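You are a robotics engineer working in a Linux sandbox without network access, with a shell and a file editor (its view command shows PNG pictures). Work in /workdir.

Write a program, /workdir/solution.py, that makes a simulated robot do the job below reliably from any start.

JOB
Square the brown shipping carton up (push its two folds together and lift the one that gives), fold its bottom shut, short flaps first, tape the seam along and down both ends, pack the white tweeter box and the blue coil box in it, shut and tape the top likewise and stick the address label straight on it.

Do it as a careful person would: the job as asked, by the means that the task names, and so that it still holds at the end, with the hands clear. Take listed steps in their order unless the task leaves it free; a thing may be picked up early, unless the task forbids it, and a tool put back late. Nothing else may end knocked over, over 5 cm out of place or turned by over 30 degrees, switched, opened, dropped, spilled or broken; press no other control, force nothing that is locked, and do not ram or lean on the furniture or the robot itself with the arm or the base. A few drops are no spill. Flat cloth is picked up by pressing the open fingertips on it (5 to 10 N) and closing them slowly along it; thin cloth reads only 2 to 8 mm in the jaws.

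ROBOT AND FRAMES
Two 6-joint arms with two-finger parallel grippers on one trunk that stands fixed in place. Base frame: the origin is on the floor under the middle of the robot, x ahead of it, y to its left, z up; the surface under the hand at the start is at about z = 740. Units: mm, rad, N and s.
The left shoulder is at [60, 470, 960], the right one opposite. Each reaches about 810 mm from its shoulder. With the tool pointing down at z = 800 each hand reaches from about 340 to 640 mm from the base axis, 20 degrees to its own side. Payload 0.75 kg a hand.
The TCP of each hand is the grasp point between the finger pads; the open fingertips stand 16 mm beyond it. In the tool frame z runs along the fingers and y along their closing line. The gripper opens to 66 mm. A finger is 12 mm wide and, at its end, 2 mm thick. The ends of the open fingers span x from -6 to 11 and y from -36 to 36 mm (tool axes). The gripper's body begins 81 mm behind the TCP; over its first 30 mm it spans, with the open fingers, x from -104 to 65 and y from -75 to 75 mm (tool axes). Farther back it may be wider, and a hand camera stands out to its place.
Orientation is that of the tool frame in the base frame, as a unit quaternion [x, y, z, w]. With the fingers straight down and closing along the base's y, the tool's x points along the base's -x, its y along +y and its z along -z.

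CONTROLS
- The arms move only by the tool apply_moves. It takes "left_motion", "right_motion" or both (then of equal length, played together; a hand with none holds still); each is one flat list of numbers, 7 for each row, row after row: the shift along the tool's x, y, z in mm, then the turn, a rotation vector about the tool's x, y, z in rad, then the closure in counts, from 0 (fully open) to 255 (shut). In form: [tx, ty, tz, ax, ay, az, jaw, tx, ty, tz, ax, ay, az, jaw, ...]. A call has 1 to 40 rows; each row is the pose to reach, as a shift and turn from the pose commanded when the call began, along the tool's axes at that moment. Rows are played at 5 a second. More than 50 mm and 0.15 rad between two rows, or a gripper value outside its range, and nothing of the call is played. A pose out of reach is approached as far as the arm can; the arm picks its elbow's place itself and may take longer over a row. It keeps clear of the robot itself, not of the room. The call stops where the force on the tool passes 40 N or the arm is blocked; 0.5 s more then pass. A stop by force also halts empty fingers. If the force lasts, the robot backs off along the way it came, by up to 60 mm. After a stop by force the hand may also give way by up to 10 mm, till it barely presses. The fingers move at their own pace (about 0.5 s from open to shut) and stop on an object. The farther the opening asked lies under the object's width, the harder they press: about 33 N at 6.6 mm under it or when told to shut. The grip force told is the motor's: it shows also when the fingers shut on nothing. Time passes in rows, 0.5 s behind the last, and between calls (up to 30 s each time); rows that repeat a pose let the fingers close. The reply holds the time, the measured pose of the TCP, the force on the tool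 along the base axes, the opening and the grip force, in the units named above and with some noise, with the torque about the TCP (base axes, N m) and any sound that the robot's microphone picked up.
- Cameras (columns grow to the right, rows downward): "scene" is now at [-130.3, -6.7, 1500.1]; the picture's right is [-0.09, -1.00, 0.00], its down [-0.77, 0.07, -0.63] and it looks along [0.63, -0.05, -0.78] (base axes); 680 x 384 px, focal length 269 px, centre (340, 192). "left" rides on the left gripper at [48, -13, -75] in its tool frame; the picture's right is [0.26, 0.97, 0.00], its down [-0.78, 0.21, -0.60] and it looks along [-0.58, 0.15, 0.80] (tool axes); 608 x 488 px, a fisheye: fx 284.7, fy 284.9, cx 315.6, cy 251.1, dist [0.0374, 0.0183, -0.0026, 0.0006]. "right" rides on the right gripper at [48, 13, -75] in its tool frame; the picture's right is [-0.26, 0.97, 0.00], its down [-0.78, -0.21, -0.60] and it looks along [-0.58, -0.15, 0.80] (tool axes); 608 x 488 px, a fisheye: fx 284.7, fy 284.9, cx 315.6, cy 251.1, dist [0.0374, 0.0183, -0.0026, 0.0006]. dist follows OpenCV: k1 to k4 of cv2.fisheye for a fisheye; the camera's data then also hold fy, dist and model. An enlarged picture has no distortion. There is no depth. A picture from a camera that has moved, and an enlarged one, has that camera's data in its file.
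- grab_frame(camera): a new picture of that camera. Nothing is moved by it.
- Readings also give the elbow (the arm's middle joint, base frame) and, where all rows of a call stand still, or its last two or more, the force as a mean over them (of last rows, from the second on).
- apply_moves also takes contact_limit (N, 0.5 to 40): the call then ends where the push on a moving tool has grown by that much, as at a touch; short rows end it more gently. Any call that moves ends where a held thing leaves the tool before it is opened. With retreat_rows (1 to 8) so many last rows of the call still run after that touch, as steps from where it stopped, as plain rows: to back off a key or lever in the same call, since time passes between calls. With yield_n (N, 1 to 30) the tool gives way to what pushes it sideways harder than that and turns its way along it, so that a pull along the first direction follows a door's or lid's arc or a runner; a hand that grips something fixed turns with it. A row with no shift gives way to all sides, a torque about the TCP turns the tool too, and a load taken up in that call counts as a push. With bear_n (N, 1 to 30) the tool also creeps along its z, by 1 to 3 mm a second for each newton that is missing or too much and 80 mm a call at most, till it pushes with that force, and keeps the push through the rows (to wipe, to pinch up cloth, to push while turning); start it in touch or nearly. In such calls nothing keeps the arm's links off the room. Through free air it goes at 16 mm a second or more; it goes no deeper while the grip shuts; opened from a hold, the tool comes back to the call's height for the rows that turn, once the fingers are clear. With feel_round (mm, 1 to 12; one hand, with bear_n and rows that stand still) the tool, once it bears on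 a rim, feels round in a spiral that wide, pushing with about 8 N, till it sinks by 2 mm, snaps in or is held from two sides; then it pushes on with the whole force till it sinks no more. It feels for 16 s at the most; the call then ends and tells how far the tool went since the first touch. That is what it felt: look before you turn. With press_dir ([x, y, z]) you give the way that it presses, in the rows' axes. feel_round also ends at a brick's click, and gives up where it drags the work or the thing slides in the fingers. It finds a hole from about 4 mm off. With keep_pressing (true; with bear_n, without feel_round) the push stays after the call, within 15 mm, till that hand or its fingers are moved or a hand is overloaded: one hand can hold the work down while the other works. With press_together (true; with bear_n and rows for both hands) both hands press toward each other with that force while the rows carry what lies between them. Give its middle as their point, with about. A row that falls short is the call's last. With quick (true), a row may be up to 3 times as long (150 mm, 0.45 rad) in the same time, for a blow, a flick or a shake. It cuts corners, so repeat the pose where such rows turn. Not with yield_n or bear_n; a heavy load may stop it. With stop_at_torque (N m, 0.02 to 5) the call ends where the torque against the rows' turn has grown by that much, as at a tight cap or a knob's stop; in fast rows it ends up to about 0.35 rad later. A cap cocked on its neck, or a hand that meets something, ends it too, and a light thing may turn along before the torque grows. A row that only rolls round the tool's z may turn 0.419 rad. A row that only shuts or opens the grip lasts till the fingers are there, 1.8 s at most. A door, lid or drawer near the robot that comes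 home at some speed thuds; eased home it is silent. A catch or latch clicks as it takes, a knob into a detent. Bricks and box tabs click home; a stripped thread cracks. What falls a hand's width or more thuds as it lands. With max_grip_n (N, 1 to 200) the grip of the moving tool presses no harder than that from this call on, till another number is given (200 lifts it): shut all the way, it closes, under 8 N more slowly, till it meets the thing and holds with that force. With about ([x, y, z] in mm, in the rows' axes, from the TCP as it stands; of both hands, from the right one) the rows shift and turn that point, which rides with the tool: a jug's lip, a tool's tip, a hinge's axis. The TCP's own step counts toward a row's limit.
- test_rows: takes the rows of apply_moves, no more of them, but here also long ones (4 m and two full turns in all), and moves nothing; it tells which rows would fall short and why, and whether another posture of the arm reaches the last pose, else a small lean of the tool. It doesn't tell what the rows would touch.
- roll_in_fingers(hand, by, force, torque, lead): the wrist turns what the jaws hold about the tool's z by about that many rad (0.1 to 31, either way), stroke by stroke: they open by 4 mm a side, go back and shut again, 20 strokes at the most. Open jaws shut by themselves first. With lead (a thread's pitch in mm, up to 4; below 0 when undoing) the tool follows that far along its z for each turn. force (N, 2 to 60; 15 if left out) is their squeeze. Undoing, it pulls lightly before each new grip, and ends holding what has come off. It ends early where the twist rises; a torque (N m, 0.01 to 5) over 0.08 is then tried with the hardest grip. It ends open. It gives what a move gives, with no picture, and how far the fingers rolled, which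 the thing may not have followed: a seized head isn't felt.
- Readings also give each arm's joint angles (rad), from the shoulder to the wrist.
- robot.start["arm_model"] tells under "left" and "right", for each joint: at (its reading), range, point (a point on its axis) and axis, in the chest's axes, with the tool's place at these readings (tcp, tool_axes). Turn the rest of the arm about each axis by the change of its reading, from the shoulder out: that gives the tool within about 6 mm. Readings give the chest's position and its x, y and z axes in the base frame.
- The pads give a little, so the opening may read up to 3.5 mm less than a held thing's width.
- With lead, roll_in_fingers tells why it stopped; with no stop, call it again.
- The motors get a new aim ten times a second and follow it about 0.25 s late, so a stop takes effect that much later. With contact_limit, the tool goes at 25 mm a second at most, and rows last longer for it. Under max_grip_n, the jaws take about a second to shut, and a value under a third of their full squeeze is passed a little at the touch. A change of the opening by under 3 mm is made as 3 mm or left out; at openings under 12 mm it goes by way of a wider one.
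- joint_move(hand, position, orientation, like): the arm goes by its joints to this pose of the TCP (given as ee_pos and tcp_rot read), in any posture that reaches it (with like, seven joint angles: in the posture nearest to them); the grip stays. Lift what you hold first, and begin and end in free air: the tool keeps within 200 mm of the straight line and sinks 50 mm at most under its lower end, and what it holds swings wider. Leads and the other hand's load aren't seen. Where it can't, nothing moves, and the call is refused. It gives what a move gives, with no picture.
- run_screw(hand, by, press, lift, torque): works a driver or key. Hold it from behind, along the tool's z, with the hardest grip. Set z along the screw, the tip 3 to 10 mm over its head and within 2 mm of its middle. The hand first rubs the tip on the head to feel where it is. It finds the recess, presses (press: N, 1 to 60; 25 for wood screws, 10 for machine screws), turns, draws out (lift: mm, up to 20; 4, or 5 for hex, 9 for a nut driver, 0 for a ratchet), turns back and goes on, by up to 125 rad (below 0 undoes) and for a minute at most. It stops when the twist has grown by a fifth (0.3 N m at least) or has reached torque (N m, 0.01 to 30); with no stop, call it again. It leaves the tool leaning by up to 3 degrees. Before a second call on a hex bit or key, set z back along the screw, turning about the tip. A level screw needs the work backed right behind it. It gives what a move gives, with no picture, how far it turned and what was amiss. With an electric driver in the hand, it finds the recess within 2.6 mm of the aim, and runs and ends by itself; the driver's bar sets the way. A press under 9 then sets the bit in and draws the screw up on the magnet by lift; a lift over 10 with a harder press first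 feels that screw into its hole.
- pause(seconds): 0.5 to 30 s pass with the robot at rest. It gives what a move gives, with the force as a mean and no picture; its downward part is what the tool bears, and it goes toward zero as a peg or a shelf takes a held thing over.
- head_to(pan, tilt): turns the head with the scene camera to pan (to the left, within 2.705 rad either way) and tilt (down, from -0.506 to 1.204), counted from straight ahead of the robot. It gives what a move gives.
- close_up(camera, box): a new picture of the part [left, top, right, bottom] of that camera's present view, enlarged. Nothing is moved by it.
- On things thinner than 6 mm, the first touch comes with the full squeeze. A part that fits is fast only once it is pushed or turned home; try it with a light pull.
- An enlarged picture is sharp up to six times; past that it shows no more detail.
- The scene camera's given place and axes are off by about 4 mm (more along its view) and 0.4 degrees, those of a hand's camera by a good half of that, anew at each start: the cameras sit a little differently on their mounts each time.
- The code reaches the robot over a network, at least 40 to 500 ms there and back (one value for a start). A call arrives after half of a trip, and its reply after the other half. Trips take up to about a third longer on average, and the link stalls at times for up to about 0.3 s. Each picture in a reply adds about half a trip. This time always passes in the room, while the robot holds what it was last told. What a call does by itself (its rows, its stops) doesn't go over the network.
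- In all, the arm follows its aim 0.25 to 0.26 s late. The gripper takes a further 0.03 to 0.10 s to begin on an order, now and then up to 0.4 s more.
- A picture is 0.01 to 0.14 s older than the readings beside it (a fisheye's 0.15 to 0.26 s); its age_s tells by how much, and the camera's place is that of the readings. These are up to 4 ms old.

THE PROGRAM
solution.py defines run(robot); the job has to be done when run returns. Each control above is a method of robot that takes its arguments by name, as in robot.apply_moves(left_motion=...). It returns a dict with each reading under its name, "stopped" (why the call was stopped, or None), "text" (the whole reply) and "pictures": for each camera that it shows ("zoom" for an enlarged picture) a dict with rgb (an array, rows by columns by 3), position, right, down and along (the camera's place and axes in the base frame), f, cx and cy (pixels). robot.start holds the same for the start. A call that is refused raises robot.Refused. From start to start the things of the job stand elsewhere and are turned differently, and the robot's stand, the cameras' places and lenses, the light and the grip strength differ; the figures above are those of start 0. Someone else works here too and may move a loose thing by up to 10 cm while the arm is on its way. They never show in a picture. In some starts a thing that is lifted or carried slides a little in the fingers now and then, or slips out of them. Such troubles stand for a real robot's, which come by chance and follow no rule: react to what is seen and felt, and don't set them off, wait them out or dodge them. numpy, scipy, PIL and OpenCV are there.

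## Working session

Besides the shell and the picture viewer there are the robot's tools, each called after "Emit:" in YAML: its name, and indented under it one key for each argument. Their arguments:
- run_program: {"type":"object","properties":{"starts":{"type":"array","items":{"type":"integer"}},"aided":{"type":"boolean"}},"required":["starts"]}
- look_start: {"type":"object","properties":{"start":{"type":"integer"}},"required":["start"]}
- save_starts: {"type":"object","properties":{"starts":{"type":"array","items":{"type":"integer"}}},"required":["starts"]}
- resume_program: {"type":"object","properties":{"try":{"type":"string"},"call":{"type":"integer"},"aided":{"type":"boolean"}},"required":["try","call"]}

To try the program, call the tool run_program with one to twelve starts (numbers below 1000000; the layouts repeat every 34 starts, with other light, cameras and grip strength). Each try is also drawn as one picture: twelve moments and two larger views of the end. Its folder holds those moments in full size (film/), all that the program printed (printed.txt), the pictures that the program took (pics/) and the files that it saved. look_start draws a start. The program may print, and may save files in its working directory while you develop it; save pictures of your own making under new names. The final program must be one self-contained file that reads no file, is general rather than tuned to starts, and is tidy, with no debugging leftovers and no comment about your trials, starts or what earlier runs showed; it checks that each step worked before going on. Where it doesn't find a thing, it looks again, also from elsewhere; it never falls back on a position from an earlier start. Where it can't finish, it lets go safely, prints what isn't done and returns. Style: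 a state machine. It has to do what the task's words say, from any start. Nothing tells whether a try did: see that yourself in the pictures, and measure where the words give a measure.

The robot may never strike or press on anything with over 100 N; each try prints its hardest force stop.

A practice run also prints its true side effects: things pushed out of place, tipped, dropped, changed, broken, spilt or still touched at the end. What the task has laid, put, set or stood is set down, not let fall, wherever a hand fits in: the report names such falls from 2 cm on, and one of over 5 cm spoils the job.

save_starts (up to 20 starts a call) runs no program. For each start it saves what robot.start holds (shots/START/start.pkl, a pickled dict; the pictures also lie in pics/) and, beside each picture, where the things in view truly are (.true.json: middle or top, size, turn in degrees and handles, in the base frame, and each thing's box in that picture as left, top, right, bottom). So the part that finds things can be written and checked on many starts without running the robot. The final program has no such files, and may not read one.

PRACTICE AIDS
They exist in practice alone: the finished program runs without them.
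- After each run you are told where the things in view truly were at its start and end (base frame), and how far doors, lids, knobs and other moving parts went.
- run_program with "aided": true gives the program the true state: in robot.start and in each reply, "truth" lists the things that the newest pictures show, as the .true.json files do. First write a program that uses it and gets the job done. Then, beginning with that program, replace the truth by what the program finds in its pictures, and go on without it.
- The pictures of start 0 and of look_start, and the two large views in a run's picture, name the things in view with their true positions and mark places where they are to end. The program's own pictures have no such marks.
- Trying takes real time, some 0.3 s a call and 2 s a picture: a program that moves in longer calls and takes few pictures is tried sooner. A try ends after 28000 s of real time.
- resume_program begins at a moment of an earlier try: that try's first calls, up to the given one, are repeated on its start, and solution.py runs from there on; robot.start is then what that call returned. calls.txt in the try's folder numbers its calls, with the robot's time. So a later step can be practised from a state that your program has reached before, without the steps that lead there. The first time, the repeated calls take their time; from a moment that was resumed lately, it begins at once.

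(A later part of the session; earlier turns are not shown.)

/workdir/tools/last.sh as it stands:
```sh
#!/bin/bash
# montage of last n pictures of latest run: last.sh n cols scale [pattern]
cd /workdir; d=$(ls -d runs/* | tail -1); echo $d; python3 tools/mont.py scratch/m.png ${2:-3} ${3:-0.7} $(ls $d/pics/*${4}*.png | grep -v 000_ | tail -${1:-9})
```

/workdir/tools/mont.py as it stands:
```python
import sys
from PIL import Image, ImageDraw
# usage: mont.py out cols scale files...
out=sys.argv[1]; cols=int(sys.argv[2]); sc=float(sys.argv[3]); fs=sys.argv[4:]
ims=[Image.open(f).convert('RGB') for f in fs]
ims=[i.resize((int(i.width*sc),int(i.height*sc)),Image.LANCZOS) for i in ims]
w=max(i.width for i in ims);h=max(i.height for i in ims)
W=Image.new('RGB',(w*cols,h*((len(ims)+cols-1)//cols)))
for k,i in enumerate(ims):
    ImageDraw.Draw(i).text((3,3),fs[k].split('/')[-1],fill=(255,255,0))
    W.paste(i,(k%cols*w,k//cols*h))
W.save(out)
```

Emit:
run_program:
  starts: [27]
  aided: true

```text
start 27: the program ran to its end; ended at 108 s after 75 calls; force stops 1, the hardest at 40 N; side effects: none; picture: runs/011_start27/film.png
truly, at the start (base frame, mm): brown shipping carton middle [383.0, -249.0, 742.0], turned -73.0 degrees; white tweeter box middle [339.0, 22.0, 769.0], turned 93.0 degrees; brown shipping carton inside top [340.0, -262.0, 818.0], turned -73.0 degrees; blue coil box middle [330.0, 111.0, 765.0], turned 97.0 degrees; address label middle [507.0, 14.0, 815.0], turned -123.0 degrees; orange parts tray middle [335.0, 66.0, 746.0], turned 95.0 degrees; label feeder middle [529.0, -1.0, 777.0], turned -123.0 degrees; brown shipping carton back wall middle [427.0, -392.0, 751.0], turned to 178.0 degrees (shut 90.0, open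 0.0); brown shipping carton back top flap middle [512.0, -365.0, 751.0], turned to 0.0 degrees (shut 90.0, open 0.0); brown shipping carton back bottom flap middle [343.0, -418.0, 751.0], turned to 0.0 degrees (shut 90.0, open 0.0); brown shipping carton left top flap middle [453.0, -190.0, 748.0], turned to 0.0 degrees (shut 90.0, open 0.0); brown shipping carton left wall middle [372.0, -215.0, 748.0], turned to 2.0 degrees (shut 90.0, open 0.0); brown shipping carton front top flap middle [467.0, -222.0, 742.0], turned to 0.0 degrees (shut 90.0, open 0.0); brown shipping carton front bottom flap middle [298.0, -275.0, 742.0], turned to 0.0 degrees (shut 90.0, open 0.0); red tape gun middle [460.0, -595.0, 769.0], turned 10.0 degrees; brown shipping carton left bottom flap middle [291.0, -241.0, 748.0], turned to 0.0 degrees (shut 90.0, open 0.0)
truly, at the end (base frame, mm): brown shipping carton middle [382.0, -241.0, 742.0], turned -74.0 degrees; white tweeter box middle [339.0, 22.0, 769.0], turned 93.0 degrees; brown shipping carton inside top [339.0, -253.0, 818.0], turned -74.0 degrees; blue coil box middle [330.0, 111.0, 765.0], turned 97.0 degrees; address label middle [507.0, 14.0, 815.0], turned -123.0 degrees; brown shipping carton back wall middle [422.0, -386.0, 751.0], turned to 178.0 degrees (shut 90.0, open 0.0); brown shipping carton back top flap middle [507.0, -362.0, 751.0], turned to 0.3 degrees (shut 90.0, open 0.0); brown shipping carton back bottom flap middle [336.0, -409.0, 751.0], turned to 0.3 degrees (shut 90.0, open 0.0); brown shipping carton left wall middle [372.0, -207.0, 748.0], turned to 2.0 degrees (shut 90.0, open 0.0); brown shipping carton front top flap middle [467.0, -217.0, 742.0], turned to 0.0 degrees (shut 90.0, open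 0.0); brown shipping carton front bottom flap middle [296.0, -265.0, 742.0], turned to 0.0 degrees (shut 90.0, open 0.0); brown shipping carton left top flap middle [454.0, -185.0, 748.0], turned to 0.2 degrees (shut 90.0, open 0.0); brown shipping carton left bottom flap middle [290.0, -230.0, 748.0], turned to 0.2 degrees (shut 90.0, open 0.0); red tape gun middle [460.0, -595.0, 769.0], turned 10.0 degrees; orange parts tray middle [335.0, 66.0, 746.0], turned 95.0 degrees; carton leaflet middle [781.0, -317.0, 873.0], turned -78.0 degrees
truly, parts that move: brown shipping carton back wall turns from 90 (shut) to 0 (open) degrees: 178 at the start, 177.9 to 178 on the way, 178 at the end; brown shipping carton back top flap turns from 90 (shut) to 0 (open) degrees: 0 at the start, 0 to 0.3 on the way, 0.3 at the end; brown shipping carton back bottom flap turns from 90 (shut) to 0 (open) degrees: 0 at the start, 0 to 0.3 on the way, 0.3 at the end; brown shipping carton left top flap turns from 90 (shut) to 0 (open) degrees: 0 at the start, 0 to 0.2 on the way, 0.2 at the end; brown shipping carton left wall turns from 90 (shut) to 0 (open) degrees: 2 at the start, 2 to 2.1 on the way, 2 at the end; brown shipping carton front top flap turns from 90 (shut) to 0 (open) degrees: 0 at the start, 0 to 0 on the way, 0 at the end; brown shipping carton front bottom flap turns from 90 (shut) to 0 (open) degrees: 0 at the start, 0 to 0 on the way, 0 at the end; brown shipping carton left bottom flap turns from 90 (shut) to 0 (open) degrees: 0 at the start, 0 to 0.2 on the way, 0.2 at the end
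8 [ 17.8 -23.9  -6.9]|29 7 d 367.2 [ 13.9 -24.4  -5.7]|29 10 d 367.1 [  9.9 -24.2  -4.4]|29 13 d 366.5 [  2.1 -24.2  -4.4]|29 16 d 366.4 [  1.  -23.4  -2.8]|29 19 d 365.8 [  1.1 -24.1  -1.2]|
34 0 d 367.8 [ 14.5 -27.5   3.8]|34 4 d 367.0 [ 19.8 -27.7  -6.9]|34 7 d 366.4 [ 10.8 -26.6  -5.7]|34 10 d 366.0 [  6.1 -27.   -4.7]|34 13 d 365.7 [  2.6 -27.1  -3.4]|34 16 d 365.2 [  1.8 -26.1  -2.1]|34 19 d 364.9 [  2.6 -26.1  -0.5]|
SNAP  lw=2 th=2 C ([383, -240, 742], -73, 0) I [340, -252, 819]
50 r p [ 441.  -480.5  860.9] err [  0.4 -43.1  -6.9] [-2.1  0.6 -3.1] F [  1.9 -33.9  -0.8] gap 0.0
SNAP  lw=2 th=2 C ([379, -237, 772], -75, 16) I [330, -228, 846]
STOP stopped in row 4 (right hand): the force on the tool passed its limit at 40 N (the reading
65 r p [ 443.8 -477.   872.1] err [0. 0. 0.] [0. 0. 0.] F [-0.8 -0.1  0.8] gap 0.0
SNAP  lw=2 th=2 C ([382, -241, 742], -74, 0) I [339, -253, 818]
74 r p [ 420.6 -381.3  895. ] err [-2.  -2.9 -0. ] [ 0.4  0.4 -0.2] F [-12.4  -7.9  -0.6] gap 0.0
SNAP  lw=2 th=2 C ([382, -241, 742], -74, 0) I [339, -253, 818]
MARK up 53
 r p [ 423.8 -377.8  884.2] err [ 1.8 -1.3  4.2] [ 0.3 -0.3 -0.4] F [2.1 0.7 5.1] gap 0.0
SNAP  lw=2 th=2 C ([382, -241, 742], -74, 0) I [339, -253, 818]
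SNAP  lw=2 th=2 C ([382, -241, 742], -74, 0) I [339, -253, 818]
95 r p [ 407.3 -332.3  887.4] err [ 0.1 -4.   0.1] [-0.1  0.1 -0.1] F [-12.1 -10.5  -0.7] gap 0.0
SNAP  lw=2 th=2 C ([382, -241, 742], -74, 0) I [339, -253, 818]
110 r p [ 396.5 -295.6  879.6] err [ 0.4 -3.9  0.8] [-0.2 -0.  -0.1] F [-11.6 -11.6  -0.6] gap 0.0
SNAP  lw=2 th=2 C ([382, -241, 742], -74, 0) I [339, -253, 818]
125 r p [ 387.3 -262.9  861.4] err [ 1.4 -4.4  0.7] [-0.2 -0.  -0.1] F [-10.6 -13.   -0.8] gap 0.0
SNAP  lw=2 th=2 C ([382, -241, 742], -74, 0) I [339, -253, 818]
135 r p [ 381.3 -244.4  845.2] err [ 1.2 -5.   1.3] [-0.6  0.1 -0.2] F [-10.  -12.1   2.6] gap 0.0
SNAP  lw=2 th=2 C ([382, -241, 742], -74, 0) I [339, -253, 818]
120 r p [ 389.6 -268.3  857.5] err [  0.5   0.8 -10.3] [-0.9  0.9 -0.3] F [11.8 12.2 -5.6] gap 0.0
SNAP  lw=2 th=2 C ([382, -241, 742], -74, 0) I [339, -253, 818]
105 r p [ 399.4 -304.   873.7] err [-0.3 -0.3 -9. ] [-1.   1.2 -0.5] F [12.4 12.3 -3.2] gap 0.0
SNAP  lw=2 th=2 C ([382, -241, 742], -74, 0) I [339, -253, 818]
90 r p [ 411.1 -340.8  879.6] err [ 0.   0.  -8.3] [-0.8  1.3 -0.3] F [12.  10.1 -4. ] gap 0.0
SNAP  lw=2 th=2 C ([382, -241, 742], -74, 0) I [339, -253, 818]
SNAP  lw=2 th=2 C ([382, -241, 742], -74, 0) I [339, -253, 818]
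MARK sq 75
```

```bash
cd /workdir; d=$(ls -d runs/* | tail -1); head -8 $d/printed.txt | cut -c1-350; tools/last.sh 15 5 0.5 zoom
```

```text
 l p [ 345.2 -125.9  760.3] err [-1.   2.6  6.4] [ 0.3  0.5 -0.1] F [-12.1  27.   19.1] gap 0.0
 r p [ 461.8 -506.6  755.9] err [-0.1  0.6  2.9] [ 0.1  0.2 -0.1] F [ 0.7  0.2 15.3] gap 0.0
14 0 d 373.0 [ 15.2 -13.5   7.2]|14 4 d 368.7 [ 18.1 -14.2  -7.9]|14 7 d 368.5 [ 13.4 -12.9  -7.4]|14 10 d 368.2 [  5.9 -11.6  -5.9]|14 13 d 367.9 [  0.1 -14.5  -6.5]|14 16 d 367.7 [  0.1 -13.7  -5.8]|14 19 d 367.2 [  0.6 -13.   -5.4]|
19 0 d 370.3 [ 13.6 -17.1   3.5]|19 4 d 369.4 [ 17.2 -18.2  -7.5]|19 7 d 369.1 [ 13.2 -17.   -6.2]|19 10 d 368.6 [  6.6 -17.3  -5.7]|19 13 d 368.1 [  0.9 -18.2  -6.3]|19 16 d 367.6 [  0.6 -17.9  -4.5]|19 19 d 367.0 [  0.2 -15.9  -4.3]|
24 0 d 369.9 [ 14.4 -21.    3.6]|24 4 d 368.9 [ 17.5 -20.8  -8.5]|24 7 d 368.2 [ 14.2 -20.7  -5.9]|24 10 d 367.9 [  7.1 -20.8  -5. ]|24 13 d 367.2 [  1.4 -20.2  -4.1]|24 16 d 367.0 [  1.7 -21.   -3.1]|24 19 d 366.7 [  1.  -19.9  -2.9]|
29 0 d 368.7 [ 11.3 -24.6   5.4]|29 4 d 367.8 [ 17.8 -23.9  -6.9]|29 7 d 367.2 [ 13.9 -24.4  -5.7]|29 10 d 367.1 [  9.9 -24.2  -4.4]|29 13 d 366.5 [  2.1 -24.2  -4.4]|29 16 d 366.4 [  1.  -23.4  -2.8]|29 19 d 365.8 [  1.1 -24.1  -1.2]|
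34 0 d 367.8 [ 14.5 -27.5   3.8]|34 4 d 367.0 [ 19.8 -27.7  -6.9]|34 7 d 366.4 [ 10.8 -26.6  -5.7]|34 10 d 366.0 [  6.1 -27.   -4.7]|34 13 d 365.7 [  2.6 -27.1  -3.4]|34 16 d 365.2 [  1.8 -26.1  -2.1]|34 19 d 364.9 [  2.6 -26.1  -0.5]|
SNAP  lw=2 th=2 C ([383, -240, 742], -73, 0) I [340, -252, 819]
runs/011_start27
```

View /workdir/scratch/m.png

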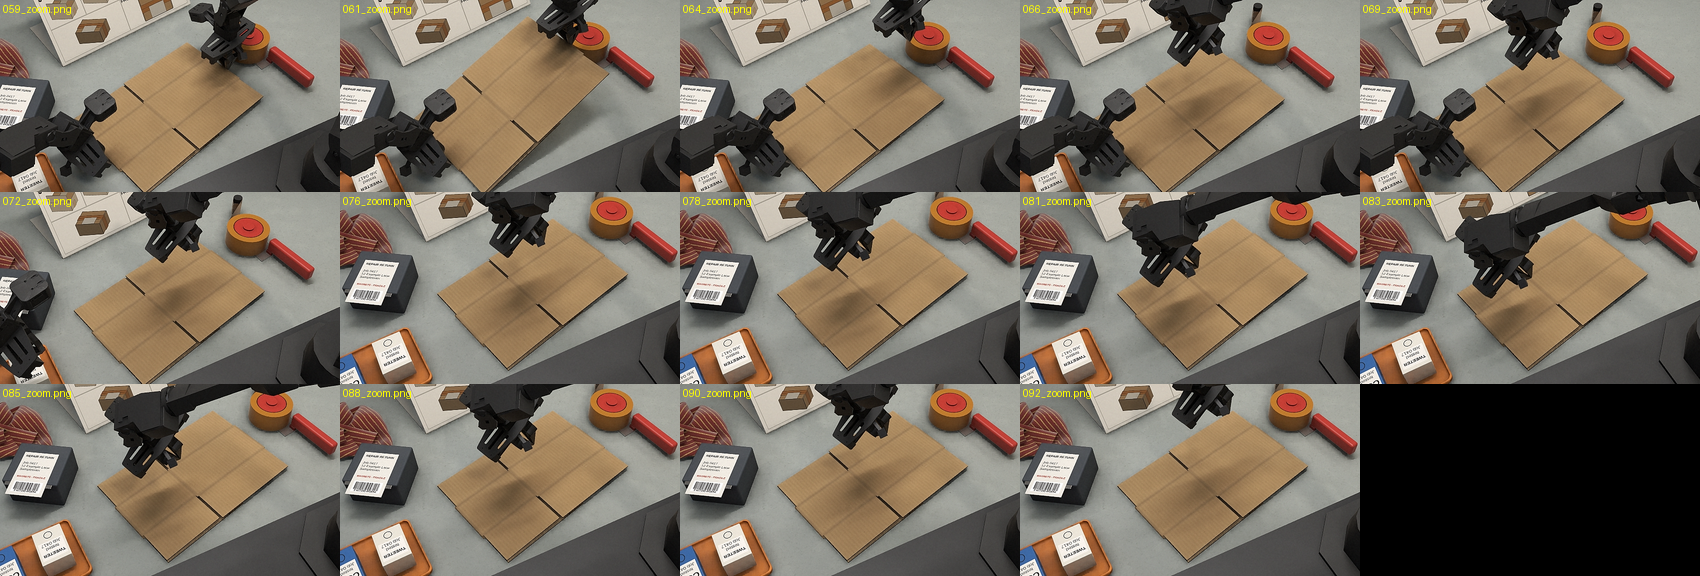

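```bash
cd /workdir; cat dev/base.py; ls runs dev tools
```

```text
import numpy as np, cv2, json, pickle, time
from scipy.spatial.transform import Rotation as Rot
np.set_printoptions(precision=1,suppress=True,linewidth=200)
X,Y,Z=np.eye(3)
def V(*a): return np.array(a,float)
def unit(v): v=np.asarray(v,float); return v/np.linalg.norm(v)
def rot(axis,deg): return Rot.from_rotvec(unit(axis)*np.radians(deg)).as_matrix()
def rv(R): return Rot.from_matrix(R).as_rotvec()
def mat(v): return Rot.from_rotvec(v).as_matrix()
DOWN=np.diag([-1.,1,-1])
def tool(az,tilt=0,roll=0):
    """fingers lean by tilt (deg from straight down) toward azimuth az; roll about the fingers"""
    return rot(Z,az)@rot(Y,-tilt)@DOWN@rot(Z,roll)
SH={'left':V(60,470,960),'right':V(60,-470,960)}
SG={'left':-1,'right':1}
LO=V(-3.054,-1.815,0.035,-3.054,-1.8326,-3.054);HI=V(3.054,1.2217,3.1067,3.054,2.199,3.054)
def _rz(a): c,s=np.cos(a),np.sin(a); return np.array([[c,-s,0],[s,c,0],[0,0,1]])
def _ry(a): c,s=np.cos(a),np.sin(a); return np.array([[c,0,s],[0,1,0],[-s,0,c]])
def chain(h,q):
    s=SG[h];R1=_rz(s*q[0]);R2=R1@_ry(q[1]);e=SH[h]+R2@V(59.55,0,300);R3=R2@_ry(q[2]);w=e+R3@V(0,0,300)
    R4=R3@_rz(s*q[3]);R5=R4@_ry(q[4]);R6=R5@_rz(s*q[5]);p=w+R6@V(0,0,199.7)
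    return p,R6,[SH[h],SH[h],e,w,w,w],[s*Z,R1[:,1],R1[:,1],s*R3[:,2],R4[:,1],s*R5[:,2]]
def fk(h,q): return chain(h,q)[:2]
def ik(h,p,R,flip=False):
    s=SG[h];w=p-R[:,2]*199.7-SH[h];a=np.arctan2(w[1],w[0]);r=np.hypot(w[0],w[1]);d=np.linalg.norm(w)
    L1=np.hypot(59.55,300);o=np.arctan2(59.55,300)
    c=(d*d-L1*L1-300**2)/(2*L1*300)
    if abs(c)>1: return None
    b=np.arccos(c);t=np.arctan2(r,w[2])-np.arctan2(300*np.sin(b),L1+300*np.cos(b))
    q1=t-o;q2=b+o
    M=(_rz(a)@_ry(q1+q2)).T@R
    q4=np.arccos(np.clip(M[2,2],-1,1));q3=np.arctan2(M[1,2],M[0,2]);q5=np.arctan2(M[2,1],-M[2,0])
    if flip: q4=-q4;q3=q3-np.sign(q3)*np.pi;q5=q5-np.sign(q5)*np.pi
    return V(s*a,q1,q2,s*q3,q4,s*q5)
def ok(q,m=0.03): return q is not None and (q>LO+m).all() and (q<HI-m).all()
class Counted:
    def __init__(s,robot): s._r=robot;s.n=0
    def __getattr__(s,k):
        f=getattr(s._r,k)
        if k in ('start','Refused'): return f
        def g(**kw):
            s.n+=1
            return f(**kw)
        return g
class Bot:
    def __init__(s,robot,load=None):
        s.r=Counted(robot);s.last=robot.start;s.v={}
        s.cmd={h:s.pose(h) for h in SH};s.jaw={h:0 for h in SH}
        s.truth={}
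        if load:
            s.cmd,s.jaw,s.v,s.r.n,s.last,s.sc=pickle.load(open('/workdir/runs/'+load+'.pkl','rb'))
        s.note(robot.start)
    def mark(s,name):
        print('MARK',name,s.r.n)
        sc=getattr(s,'sc',None)
        pickle.dump((s.cmd,s.jaw,s.v,s.r.n,{k:v for k,v in s.last.items() if k!='pictures'},sc and {k:v for k,v in sc.items() if k!='rgb'}),open(name+'.pkl','wb'))
    def head(s,pan,tilt): s.note(s.r.head_to(pan=pan,tilt=tilt));s.sc=None
    def note(s,r):
        for t in r.get('truth') or []: s.truth[t['name'].replace('brown shipping carton','C').strip()]=t
        if 'left_ee_pos' in r: s.last=r
        return r
    def pose(s,h): return np.array(s.last[h+'_ee_pos']),Rot.from_quat(s.last[h+'_tcp_rot']).as_matrix()
    def q(s,h): return np.delete(np.array(s.last[h+'_joint angles']),2)
    def force(s,h): return np.array(s.last[h+'_ft_force'])
    def play(s,paths,**kw):
        """paths: hand -> list of (p,R,jaw)"""
        n=max(len(v) for v in paths.values())
        paths={h:v+[v[-1]]*(n-len(v)) for h,v in paths.items()}
        for i in range(0,n,40):
            a={}
            for h,v in paths.items():
                p0,R0=s.cmd[h]
                a[h+'_motion']=[float(x) for p,R,j in v[i:i+40] for x in (*(R0.T@(p-p0)),*rv(R0.T@R),j)]
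            r=s.note(s.r.apply_moves(**a,**kw))
            for h,v in paths.items():
                p,R,j=v[i:i+40][-1];s.cmd[h]=(p,R);s.jaw[h]=j
            if r['stopped']:
                print('STOP',r['stopped'][:90])
                for h in paths: s.cmd[h]=s.pose(h)
                return r
        return r
    def line(s,h,pts,step=30,ang=0.12):
        p0,R0=s.cmd[h];j=s.jaw[h];out=[]
        for pt in pts:
            p=p0 if pt[0] is None else np.asarray(pt[0],float);R=R0 if len(pt)<2 or pt[1] is None else pt[1]
            if len(pt)>2: j=pt[2]
            w=rv(R0.T@R);n=int(max(1,np.ceil(np.linalg.norm(p-p0)/step),np.ceil(np.linalg.norm(w)/ang)))
            out+=[(p0+(p-p0)*k/n,R0@mat(w*k/n),j) for k in range(1,n+1)]
            p0,R0=p,R
        return out
    def go(s,h,p=None,R=None,jaw=None,step=30,ang=0.12,**kw):
        return s.play({h:s.line(h,[(p,R,s.jaw[h] if jaw is None else jaw)],step,ang)},**kw)
    def jm(s,h,p,R):
        q=ik(h,p,R)
        r=s.note(s.r.joint_move(hand=h,position=[float(x) for x in p],orientation=[float(x) for x in Rot.from_matrix(R).as_quat()],like=[float(x) for x in np.insert(q,2,0)]))
        s.cmd[h]=(np.asarray(p,float),R);return r
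    def rep(s,h,tag=''):
        p,R=s.pose(h);pc,Rc=s.cmd[h]
        print(tag,h[0],'p',p,'err',p-pc,np.degrees(rv(R@Rc.T)),'F',s.force(h),'gap',s.last[h+'_finger_gap'])
    def grab(s,c): return s.note(s.r.grab_frame(camera=c))['pictures'][c]
    def zoom(s,c,box): return s.note(s.r.close_up(camera=c,box=[int(x) for x in box]))['pictures']['zoom']
def project(c,P):
    d=np.atleast_2d(P)-c['position'];x,y,z=d@c['right'],d@c['down'],d@c['along']
    if c.get('model')=='fisheye':
        r=np.hypot(x,y)+1e-9;t=np.arctan2(r,z);k=c['dist'];td=t*(1+k[0]*t**2+k[1]*t**4+k[2]*t**6+k[3]*t**8)
        return np.stack([c['cx']+c['f']*td*x/r,c['cy']+c['fy']*td*y/r],-1)
    return np.stack([c['cx']+c['f']*x/z,c['cy']+c['f']*y/z],-1)
def rays(c,uv):
    uv=np.atleast_2d(uv).astype(float);x=(uv[:,0]-c['cx'])/c['f'];y=(uv[:,1]-c['cy'])/c.get('fy',c['f']);z=np.ones(len(x))
    if c.get('model')=='fisheye':
        td=np.hypot(x,y)+1e-9;t=td.copy();k=c['dist']
        for _ in range(12): t=td/(1+k[0]*t**2+k[1]*t**4+k[2]*t**6+k[3]*t**8)
        x,y,z=x/td*np.sin(t),y/td*np.sin(t),np.cos(t)
    d=np.outer(x,c['right'])+np.outer(y,c['down'])+np.outer(z,c['along'])
    return d/np.linalg.norm(d,axis=1,keepdims=True)
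def onz(c,uv,z):
    d=rays(c,uv);return c['position']+d*((z-c['position'][2])/d[:,2])[:,None]
def zoom_at(b,cam,P,half):
    u,v=project(cam,P)[0];w=half;h=half*384/680
    l=np.clip(u-w,0,680-2*w);t=np.clip(v-h,0,384-2*h)
    return b.zoom('scene',[l,t,l+2*w,t+2*h])
def loadpic(f):
    c=json.load(open(f.replace('.png','.json')))
    for k in ('position','right','down','along'): c[k]=np.array(c[k])
    c['rgb']=cv2.imread(f)[:,:,::-1].copy();return c
def snap(b,P,half=110,tag=''):
    c=getattr(b,'sc',None)
    if c is None: c=b.sc=b.grab('scene')
    b.truth={}
    z=zoom_at(b,c,P,half);T=b.truth
    s=' '.join('%s%s=%.0f'%(k.split()[1][0],k.split()[2][0],t['now']) for k,t in sorted(T.items()) if 'now' in t and k[0]=='C' and (abs(t['now'])>1.5 and k!='C back wall'))
    if 'C back wall' in T: s+=' th=%.0f'%(180-T['C back wall']['now'])
    C=T.get('C');I=T.get('C inside')
    print('SNAP',tag,s,'C',C and ([int(x) for x in C['centre']],int(C['yaw']),C['tilt']),'I',I and [int(x) for x in I['top']])
    return z
def gunpose(b):
    g=b.truth.get('red tape gun')
    return g and (g['centre'],g['yaw'],g['tilt'],g['foot_top_z'],g.get('handles'))
dev:
base.py
e1.py
e2.py
e3.py
e4.py
e5.py
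e6.py
e7.py

runs:
003_start0
004_start0
005_start27
006_start27
007_start27
008_start0
009_start0
010_start27
011_start27

tools:
last.sh
ls_starts.py
mk.sh
mont.py
top.py
```

```bash
cd /workdir; cat dev/e2.py; echo ------; cat dev/e7.py; cat tools/last.sh tools/mk.sh
```

```text
def run(robot):
    b=Bot(robot);L,R='left','right'
    C=b.truth['C'];yaw=C['yaw'];u=rot(Z,yaw)@X;c=V(*C['centre'][:2],740)
    A=c-110*u;B=c+260*u
    b.head(-0.5,0.9)
    RL=tool(yaw,30);RR=tool(yaw+90,0,0)
    pl=A-15*u;pr=B+12*u
    b.jm(L,pl+Z*160,RL);b.jm(R,pr+Z*160,RR);b.rep(L);b.rep(R)
    b.play({L:b.line(L,[(pl+Z*160,RL,255),(pl+Z*45,RL)]),R:b.line(R,[(pr+Z*160,RR,255),(pr+Z*45,RR)])})
    b.rep(L);b.rep(R)
    b.play({L:b.line(L,[(pl+Z*16,RL)]),R:b.line(R,[(pr+Z*16,RR)])})
    b.play({R:b.line(R,[(pr+Z*16-u*32,RR)])})
    b.rep(L);b.rep(R);snap(b,c+70*u,110)
    b.v=dict(u=u,c=c,pr=pr);b.mark('push')
    for th in (4,8,12,20,30,45,60,75,90):
        t=np.radians(th)
        b.go(R,pr+Z*(16+150*np.sin(t))-u*(32+150*(1-np.cos(t))),step=8)
        b.rep(R,th);snap(b,c+70*u+Z*50,110)
    b.mark('up')
------
def run(robot):
    b=Bot(robot);L,R='left','right'
    C=b.truth['C'];yaw=C['yaw'];u=rot(Z,yaw)@X;v=np.cross(Z,u);c=V(*C['centre'][:2],740)
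    A=c-110*u;B=c+260*u;D=c+110*u
    b.head(-0.45,0.85)
    RL=tool(yaw,30)
    pl=A-8*u-16*RL[:,2]+Z*3
    def right(tip,gam):
        Rr=rot(v,gam)@tool(yaw+90)
        return tip-16*Rr[:,2],Rr,255
    p,Rr,j=right(B+10*u+Z*100,0)
    b.jm(R,p,Rr);b.jm(L,pl+Z*140,RL)
    b.play({L:b.line(L,[(pl+Z*140,RL,255),(pl+Z*25,RL)]),R:b.line(R,[(p,Rr,j),right(B+10*u+Z*20,0)])})
    b.play({L:b.line(L,[(pl-Z*3,RL)],step=4),R:b.line(R,[right(B+10*u-Z*3,0)],step=4)})
    b.rep(L);b.rep(R)
    def sw(be,push,gam=0):
        t=np.radians(be);return right(A+(370-push)*(np.cos(t)*u+np.sin(t)*Z),gam)
    pop=False
    for push in (14,19,24,29,34):
        for be in (0,4,7,10,13,16,19):
            b.play({R:b.line(R,[sw(be,push)],step=5)})
            p,Rr=b.pose(R);t=p+16*Rr[:,2];d=np.linalg.norm(t-A)
            print(push,be,'d %.1f'%d,b.force(R),end='|')
            if d<370-push*0.7: pop=True;break
        print()
        if pop: break
        b.play({R:b.line(R,[sw(be,push) for be in (13,7,0)],step=10)})
    snap(b,c+70*u+Z*50,110)
    def arc(th,push,dz=0):
        t=np.radians(th);return D+150*np.cos(t)*u+Z*(150*np.sin(t)+dz)-u*push
    for th,gam in ((50,-5),(65,-20),(74,-30)):
        b.play({R:b.line(R,[right(arc(th,8,-3),gam)],step=8)})
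        b.rep(R,th);snap(b,c+70*u+Z*50,110)
    b.v=dict(u=u,c=c,yaw=yaw);b.mark('up')
    b.play({R:b.line(R,[right(arc(74,10,-18),-30)],step=4)});b.rep(R);snap(b,c+70*u+Z*50,110)
    b.go(L,pl-u*20+Z*20,step=5);b.go(L,pl-u*120+Z*120);snap(b,c+70*u+Z*50,110)
    b.jm(L,V(250,250,1000),tool(-40,20))
    for th in (95,110,125,135,120,105,90):
        b.play({R:b.line(R,[right(arc(th,6,-16),-30)],step=8)})
        b.rep(R,th);snap(b,c+Z*50,110)
    b.go(R,b.cmd[R][0]+Z*60,step=6);snap(b,c+Z*50,110)
    b.mark('sq')
#!/bin/bash
# montage of last n pictures of latest run: last.sh n cols scale [pattern]
cd /workdir; d=$(ls -d runs/* | tail -1); echo $d; python3 tools/mont.py scratch/m.png ${2:-3} ${3:-0.7} $(ls $d/pics/*${4}*.png | grep -v 000_ | tail -${1:-9})
#!/bin/bash
cd /workdir; cat dev/base.py "$@" > solution.py; python3 -m py_compile solution.py
```

```bash
cd /workdir; cat runs/006_start27/printed.txt; echo; cat runs/011_start27/printed.txt; ls runs/006_start27 runs/006_start27/pics shots/27 shots/27/pics
```

```text
 l p [ 346.6 -127.1  892.7] err [ 0.1  2.4 -7.3] [0.8 0.4 0.2] F [-2.   3.9  3.9] gap 66.0
 r p [ 462.5 -507.4  900.2] err [-0.   1.7  0.2] [-0.1  0.3 -0.2] F [ 4.4 -0.6  5.7] gap 66.0
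 l p [ 346.2 -126.8  781. ] err [-0.3  2.7 -4. ] [0.7 0.3 0.4] F [ 3.6 -5.1  4.1] gap 0.0
 r p [ 462.5 -508.1  784.6] err [-0.   1.  -0.4] [0.  0.5 0. ] F [ 4.5 -0.1  5.1] gap 0.0
STOP stopped in row 2 (left hand): the force on the tool passed its limit at 40 N (the readings are from after the stop); the commanded pose is now the measured one
 l p [ 347.6 -126.   760.8] err [1.1 3.5 4.8] [0.6 0.1 0.3] F [-2.6  3.8  0.3] gap 0.0
 r p [ 460.8 -506.8  756.8] err [0. 0. 0.] [0. 0. 0.] F [-12.5   1.8   1.7] gap 0.0
SNAP  bb=0 bt=0 bw=178 fb=0 ft=0 lb=0 lt=0 lw=2 C ([383.0, -249.0, 742.0], -73.0, 0) I ([340.0, -262.0, 818.0], -73.0)
MARK push 8
4 r p [ 457.3 -495.5  760.4] err [  4.2 -17.3  -6.1] [-0.6  0.1 -0.8] F [ 19.  -14.   -8.5] gap 0.0
SNAP  bb=0 bt=0 bw=178 fb=0 ft=0 lb=0 lt=0 lw=2 C ([380.0, -242.0, 744.0], -73.0, 0) I ([337.0, -255.0, 821.0], -73.0)
8 r p [ 456.8 -494.3  771.5] err [  4.1 -17.2  -5.4] [-0.7  0.  -0.8] F [ 16.2 -14.2  -8.5] gap 0.0
SNAP  bb=0 bt=0 bw=178 fb=0 ft=0 lb=0 lt=0 lw=2 C ([380.0, -241.0, 747.0], -73.0, 2) I ([337.0, -252.0, 824.0], -73.0)
12 r p [ 456.8 -493.5  781.8] err [  4.6 -18.1  -5.4] [-0.8 -0.1 -0.8] F [ 16.7 -14.2  -7. ] gap 0.0
SNAP  bb=0 bt=0 bw=178 fb=0 ft=0 lb=0 lt=0 lw=2 C ([380.0, -241.0, 750.0], -73.0, 3) I ([336.0, -249.0, 827.0], -73.0)
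20 r p [ 454.7 -491.3  802.2] err [  4.2 -21.4  -5.1] [-0.9  0.1 -0.9] F [ 10.7 -16.8  -5.4] gap 0.0
SNAP  bb=0 bt=0 bw=178 fb=0 ft=0 lb=0 lt=0 lw=2 C ([380.0, -240.0, 756.0], -73.0, 7) I ([335.0, -245.0, 833.0], -73.0)
30 r p [ 452.3 -487.   828. ] err [  5.  -27.7  -3. ] [-1.6 -0.4 -1. ] F [  8.6 -20.7  -3.5] gap 0.0
SNAP  bb=0 bt=0 bw=178 fb=0 ft=0 lb=0 lt=0 lw=2 C ([379.0, -239.0, 764.0], -73.0, 11) I ([332.0, -239.0, 839.0], -73.0)
45 r p [ 444.2 -452.7  859.1] err [  3.9 -16.2  -3. ] [-1.1 -0.1 -0.4] F [  3.1 -10.3  -2. ] gap 0.0
SNAP  bb=-0 bt=-0 bw=134 fb=0 ft=-0 lb=-0 lt=-0 lw=46 rb=-0 C ([381.0, -242.0, 743.0], -73.0, 1) I ([339.0, -256.0, 820.0], -73.0)
60 r p [ 434.5 -420.8  884.6] err [  3.3 -14.   -1.3] [-1.1 -0.1 -0.2] F [-0.4 -8.6  0.3] gap 0.0
SNAP  bb=-0 bt=-0 bw=117 fb=0 ft=-0 lb=-0 lt=-0 lw=63 rb=-0 C ([381.0, -242.0, 743.0], -73.0, 1) I ([339.0, -257.0, 820.0], -73.0)
75 r p [ 424.6 -390.   898.8] err [  3.9 -17.8  -2.1] [-1.3  0.2 -0.4] F [ -7.  -14.3  -5. ] gap 0.0
SNAP  bb=-0 bt=-0 bw=103 fb=0 ft=0 lb=-0 lt=-0 lw=77 rb=-0 C ([381.0, -243.0, 744.0], -73.0, 1) I ([339.0, -257.0, 821.0], -73.0)
STOP stopped in row 5 (right hand): the force on the tool passed its limit at 40 N (the readings are from after the stop); the commanded pose is now the measured one
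90 r p [ 425.  -392.8  901.7] err [0. 0. 0.] [0. 0. 0.] F [-0.4 -1.8 -1.3] gap 0.0
SNAP  bb=-0 bt=-0 bw=105 fb=0 ft=0 lb=-0 lt=-0 lw=75 rb=-0 C ([380.0, -243.0, 745.0], -74.0, 1) I ([339.0, -255.0, 822.0], -74.0)
MARK up 26

 l p [ 345.2 -125.9  760.3] err [-1.   2.6  6.4] [ 0.3  0.5 -0.1] F [-12.1  27.   19.1] gap 0.0
 r p [ 461.8 -506.6  755.9] err [-0.1  0.6  2.9] [ 0.1  0.2 -0.1] F [ 0.7  0.2 15.3] gap 0.0
14 0 d 373.0 [ 15.2 -13.5   7.2]|14 4 d 368.7 [ 18.1 -14.2  -7.9]|14 7 d 368.5 [ 13.4 -12.9  -7.4]|14 10 d 368.2 [  5.9 -11.6  -5.9]|14 13 d 367.9 [  0.1 -14.5  -6.5]|14 16 d 367.7 [  0.1 -13.7  -5.8]|14 19 d 367.2 [  0.6 -13.   -5.4]|
19 0 d 370.3 [ 13.6 -17.1   3.5]|19 4 d 369.4 [ 17.2 -18.2  -7.5]|19 7 d 369.1 [ 13.2 -17.   -6.2]|19 10 d 368.6 [  6.6 -17.3  -5.7]|19 13 d 368.1 [  0.9 -18.2  -6.3]|19 16 d 367.6 [  0.6 -17.9  -4.5]|19 19 d 367.0 [  0.2 -15.9  -4.3]|
24 0 d 369.9 [ 14.4 -21.    3.6]|24 4 d 368.9 [ 17.5 -20.8  -8.5]|24 7 d 368.2 [ 14.2 -20.7  -5.9]|24 10 d 367.9 [  7.1 -20.8  -5. ]|24 13 d 367.2 [  1.4 -20.2  -4.1]|24 16 d 367.0 [  1.7 -21.   -3.1]|24 19 d 366.7 [  1.  -19.9  -2.9]|
29 0 d 368.7 [ 11.3 -24.6   5.4]|29 4 d 367.8 [ 17.8 -23.9  -6.9]|29 7 d 367.2 [ 13.9 -24.4  -5.7]|29 10 d 367.1 [  9.9 -24.2  -4.4]|29 13 d 366.5 [  2.1 -24.2  -4.4]|29 16 d 366.4 [  1.  -23.4  -2.8]|29 19 d 365.8 [  1.1 -24.1  -1.2]|
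34 0 d 367.8 [ 14.5 -27.5   3.8]|34 4 d 367.0 [ 19.8 -27.7  -6.9]|34 7 d 366.4 [ 10.8 -26.6  -5.7]|34 10 d 366.0 [  6.1 -27.   -4.7]|34 13 d 365.7 [  2.6 -27.1  -3.4]|34 16 d 365.2 [  1.8 -26.1  -2.1]|34 19 d 364.9 [  2.6 -26.1  -0.5]|
SNAP  lw=2 th=2 C ([383, -240, 742], -73, 0) I [340, -252, 819]
50 r p [ 441.  -480.5  860.9] err [  0.4 -43.1  -6.9] [-2.1  0.6 -3.1] F [  1.9 -33.9  -0.8] gap 0.0
SNAP  lw=2 th=2 C ([379, -237, 772], -75, 16) I [330, -228, 846]
STOP stopped in row 4 (right hand): the force on the tool passed its limit at 40 N (the reading
65 r p [ 443.8 -477.   872.1] err [0. 0. 0.] [0. 0. 0.] F [-0.8 -0.1  0.8] gap 0.0
SNAP  lw=2 th=2 C ([382, -241, 742], -74, 0) I [339, -253, 818]
74 r p [ 420.6 -381.3  895. ] err [-2.  -2.9 -0. ] [ 0.4  0.4 -0.2] F [-12.4  -7.9  -0.6] gap 0.0
SNAP  lw=2 th=2 C ([382, -241, 742], -74, 0) I [339, -253, 818]
MARK up 53
 r p [ 423.8 -377.8  884.2] err [ 1.8 -1.3  4.2] [ 0.3 -0.3 -0.4] F [2.1 0.7 5.1] gap 0.0
SNAP  lw=2 th=2 C ([382, -241, 742], -74, 0) I [339, -253, 818]
SNAP  lw=2 th=2 C ([382, -241, 742], -74, 0) I [339, -253, 818]
95 r p [ 407.3 -332.3  887.4] err [ 0.1 -4.   0.1] [-0.1  0.1 -0.1] F [-12.1 -10.5  -0.7] gap 0.0
SNAP  lw=2 th=2 C ([382, -241, 742], -74, 0) I [339, -253, 818]
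110 r p [ 396.5 -295.6  879.6] err [ 0.4 -3.9  0.8] [-0.2 -0.  -0.1] F [-11.6 -11.6  -0.6] gap 0.0
SNAP  lw=2 th=2 C ([382, -241, 742], -74, 0) I [339, -253, 818]
125 r p [ 387.3 -262.9  861.4] err [ 1.4 -4.4  0.7] [-0.2 -0.  -0.1] F [-10.6 -13.   -0.8] gap 0.0
SNAP  lw=2 th=2 C ([382, -241, 742], -74, 0) I [339, -253, 818]
135 r p [ 381.3 -244.4  845.2] err [ 1.2 -5.   1.3] [-0.6  0.1 -0.2] F [-10.  -12.1   2.6] gap 0.0
SNAP  lw=2 th=2 C ([382, -241, 742], -74, 0) I [339, -253, 818]
120 r p [ 389.6 -268.3  857.5] err [  0.5   0.8 -10.3] [-0.9  0.9 -0.3] F [11.8 12.2 -5.6] gap 0.0
SNAP  lw=2 th=2 C ([382, -241, 742], -74, 0) I [339, -253, 818]
105 r p [ 399.4 -304.   873.7] err [-0.3 -0.3 -9. ] [-1.   1.2 -0.5] F [12.4 12.3 -3.2] gap 0.0
SNAP  lw=2 th=2 C ([382, -241, 742], -74, 0) I [339, -253, 818]
90 r p [ 411.1 -340.8  879.6] err [ 0.   0.  -8.3] [-0.8  1.3 -0.3] F [12.  10.1 -4. ] gap 0.0
SNAP  lw=2 th=2 C ([382, -241, 742], -74, 0) I [339, -253, 818]
SNAP  lw=2 th=2 C ([382, -241, 742], -74, 0) I [339, -253, 818]
MARK sq 75
runs/006_start27:
calls.txt
film
film.png
pics
printed.txt
push.pkl
solution.py
up.pkl

runs/006_start27/pics:
000_left.json
000_left.png
000_right.json
000_right.png
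000_scene.json
000_scene.png
008_scene.json
008_scene.png
009_zoom.json
009_zoom.png
011_zoom.json
011_zoom.png
013_zoom.json
013_zoom.png
015_zoom.json
015_zoom.png
018_zoom.json
018_zoom.png
020_zoom.json
020_zoom.png
022_zoom.json
022_zoom.png
025_zoom.json
025_zoom.png
027_zoom.json
027_zoom.png
029_zoom.json
029_zoom.png

shots/27:
pics
start.pkl

shots/27/pics:
000_left.json
000_left.png
000_left.true.json
000_right.json
000_right.png
000_right.true.json
000_scene.json
000_scene.png
000_scene.true.json
```

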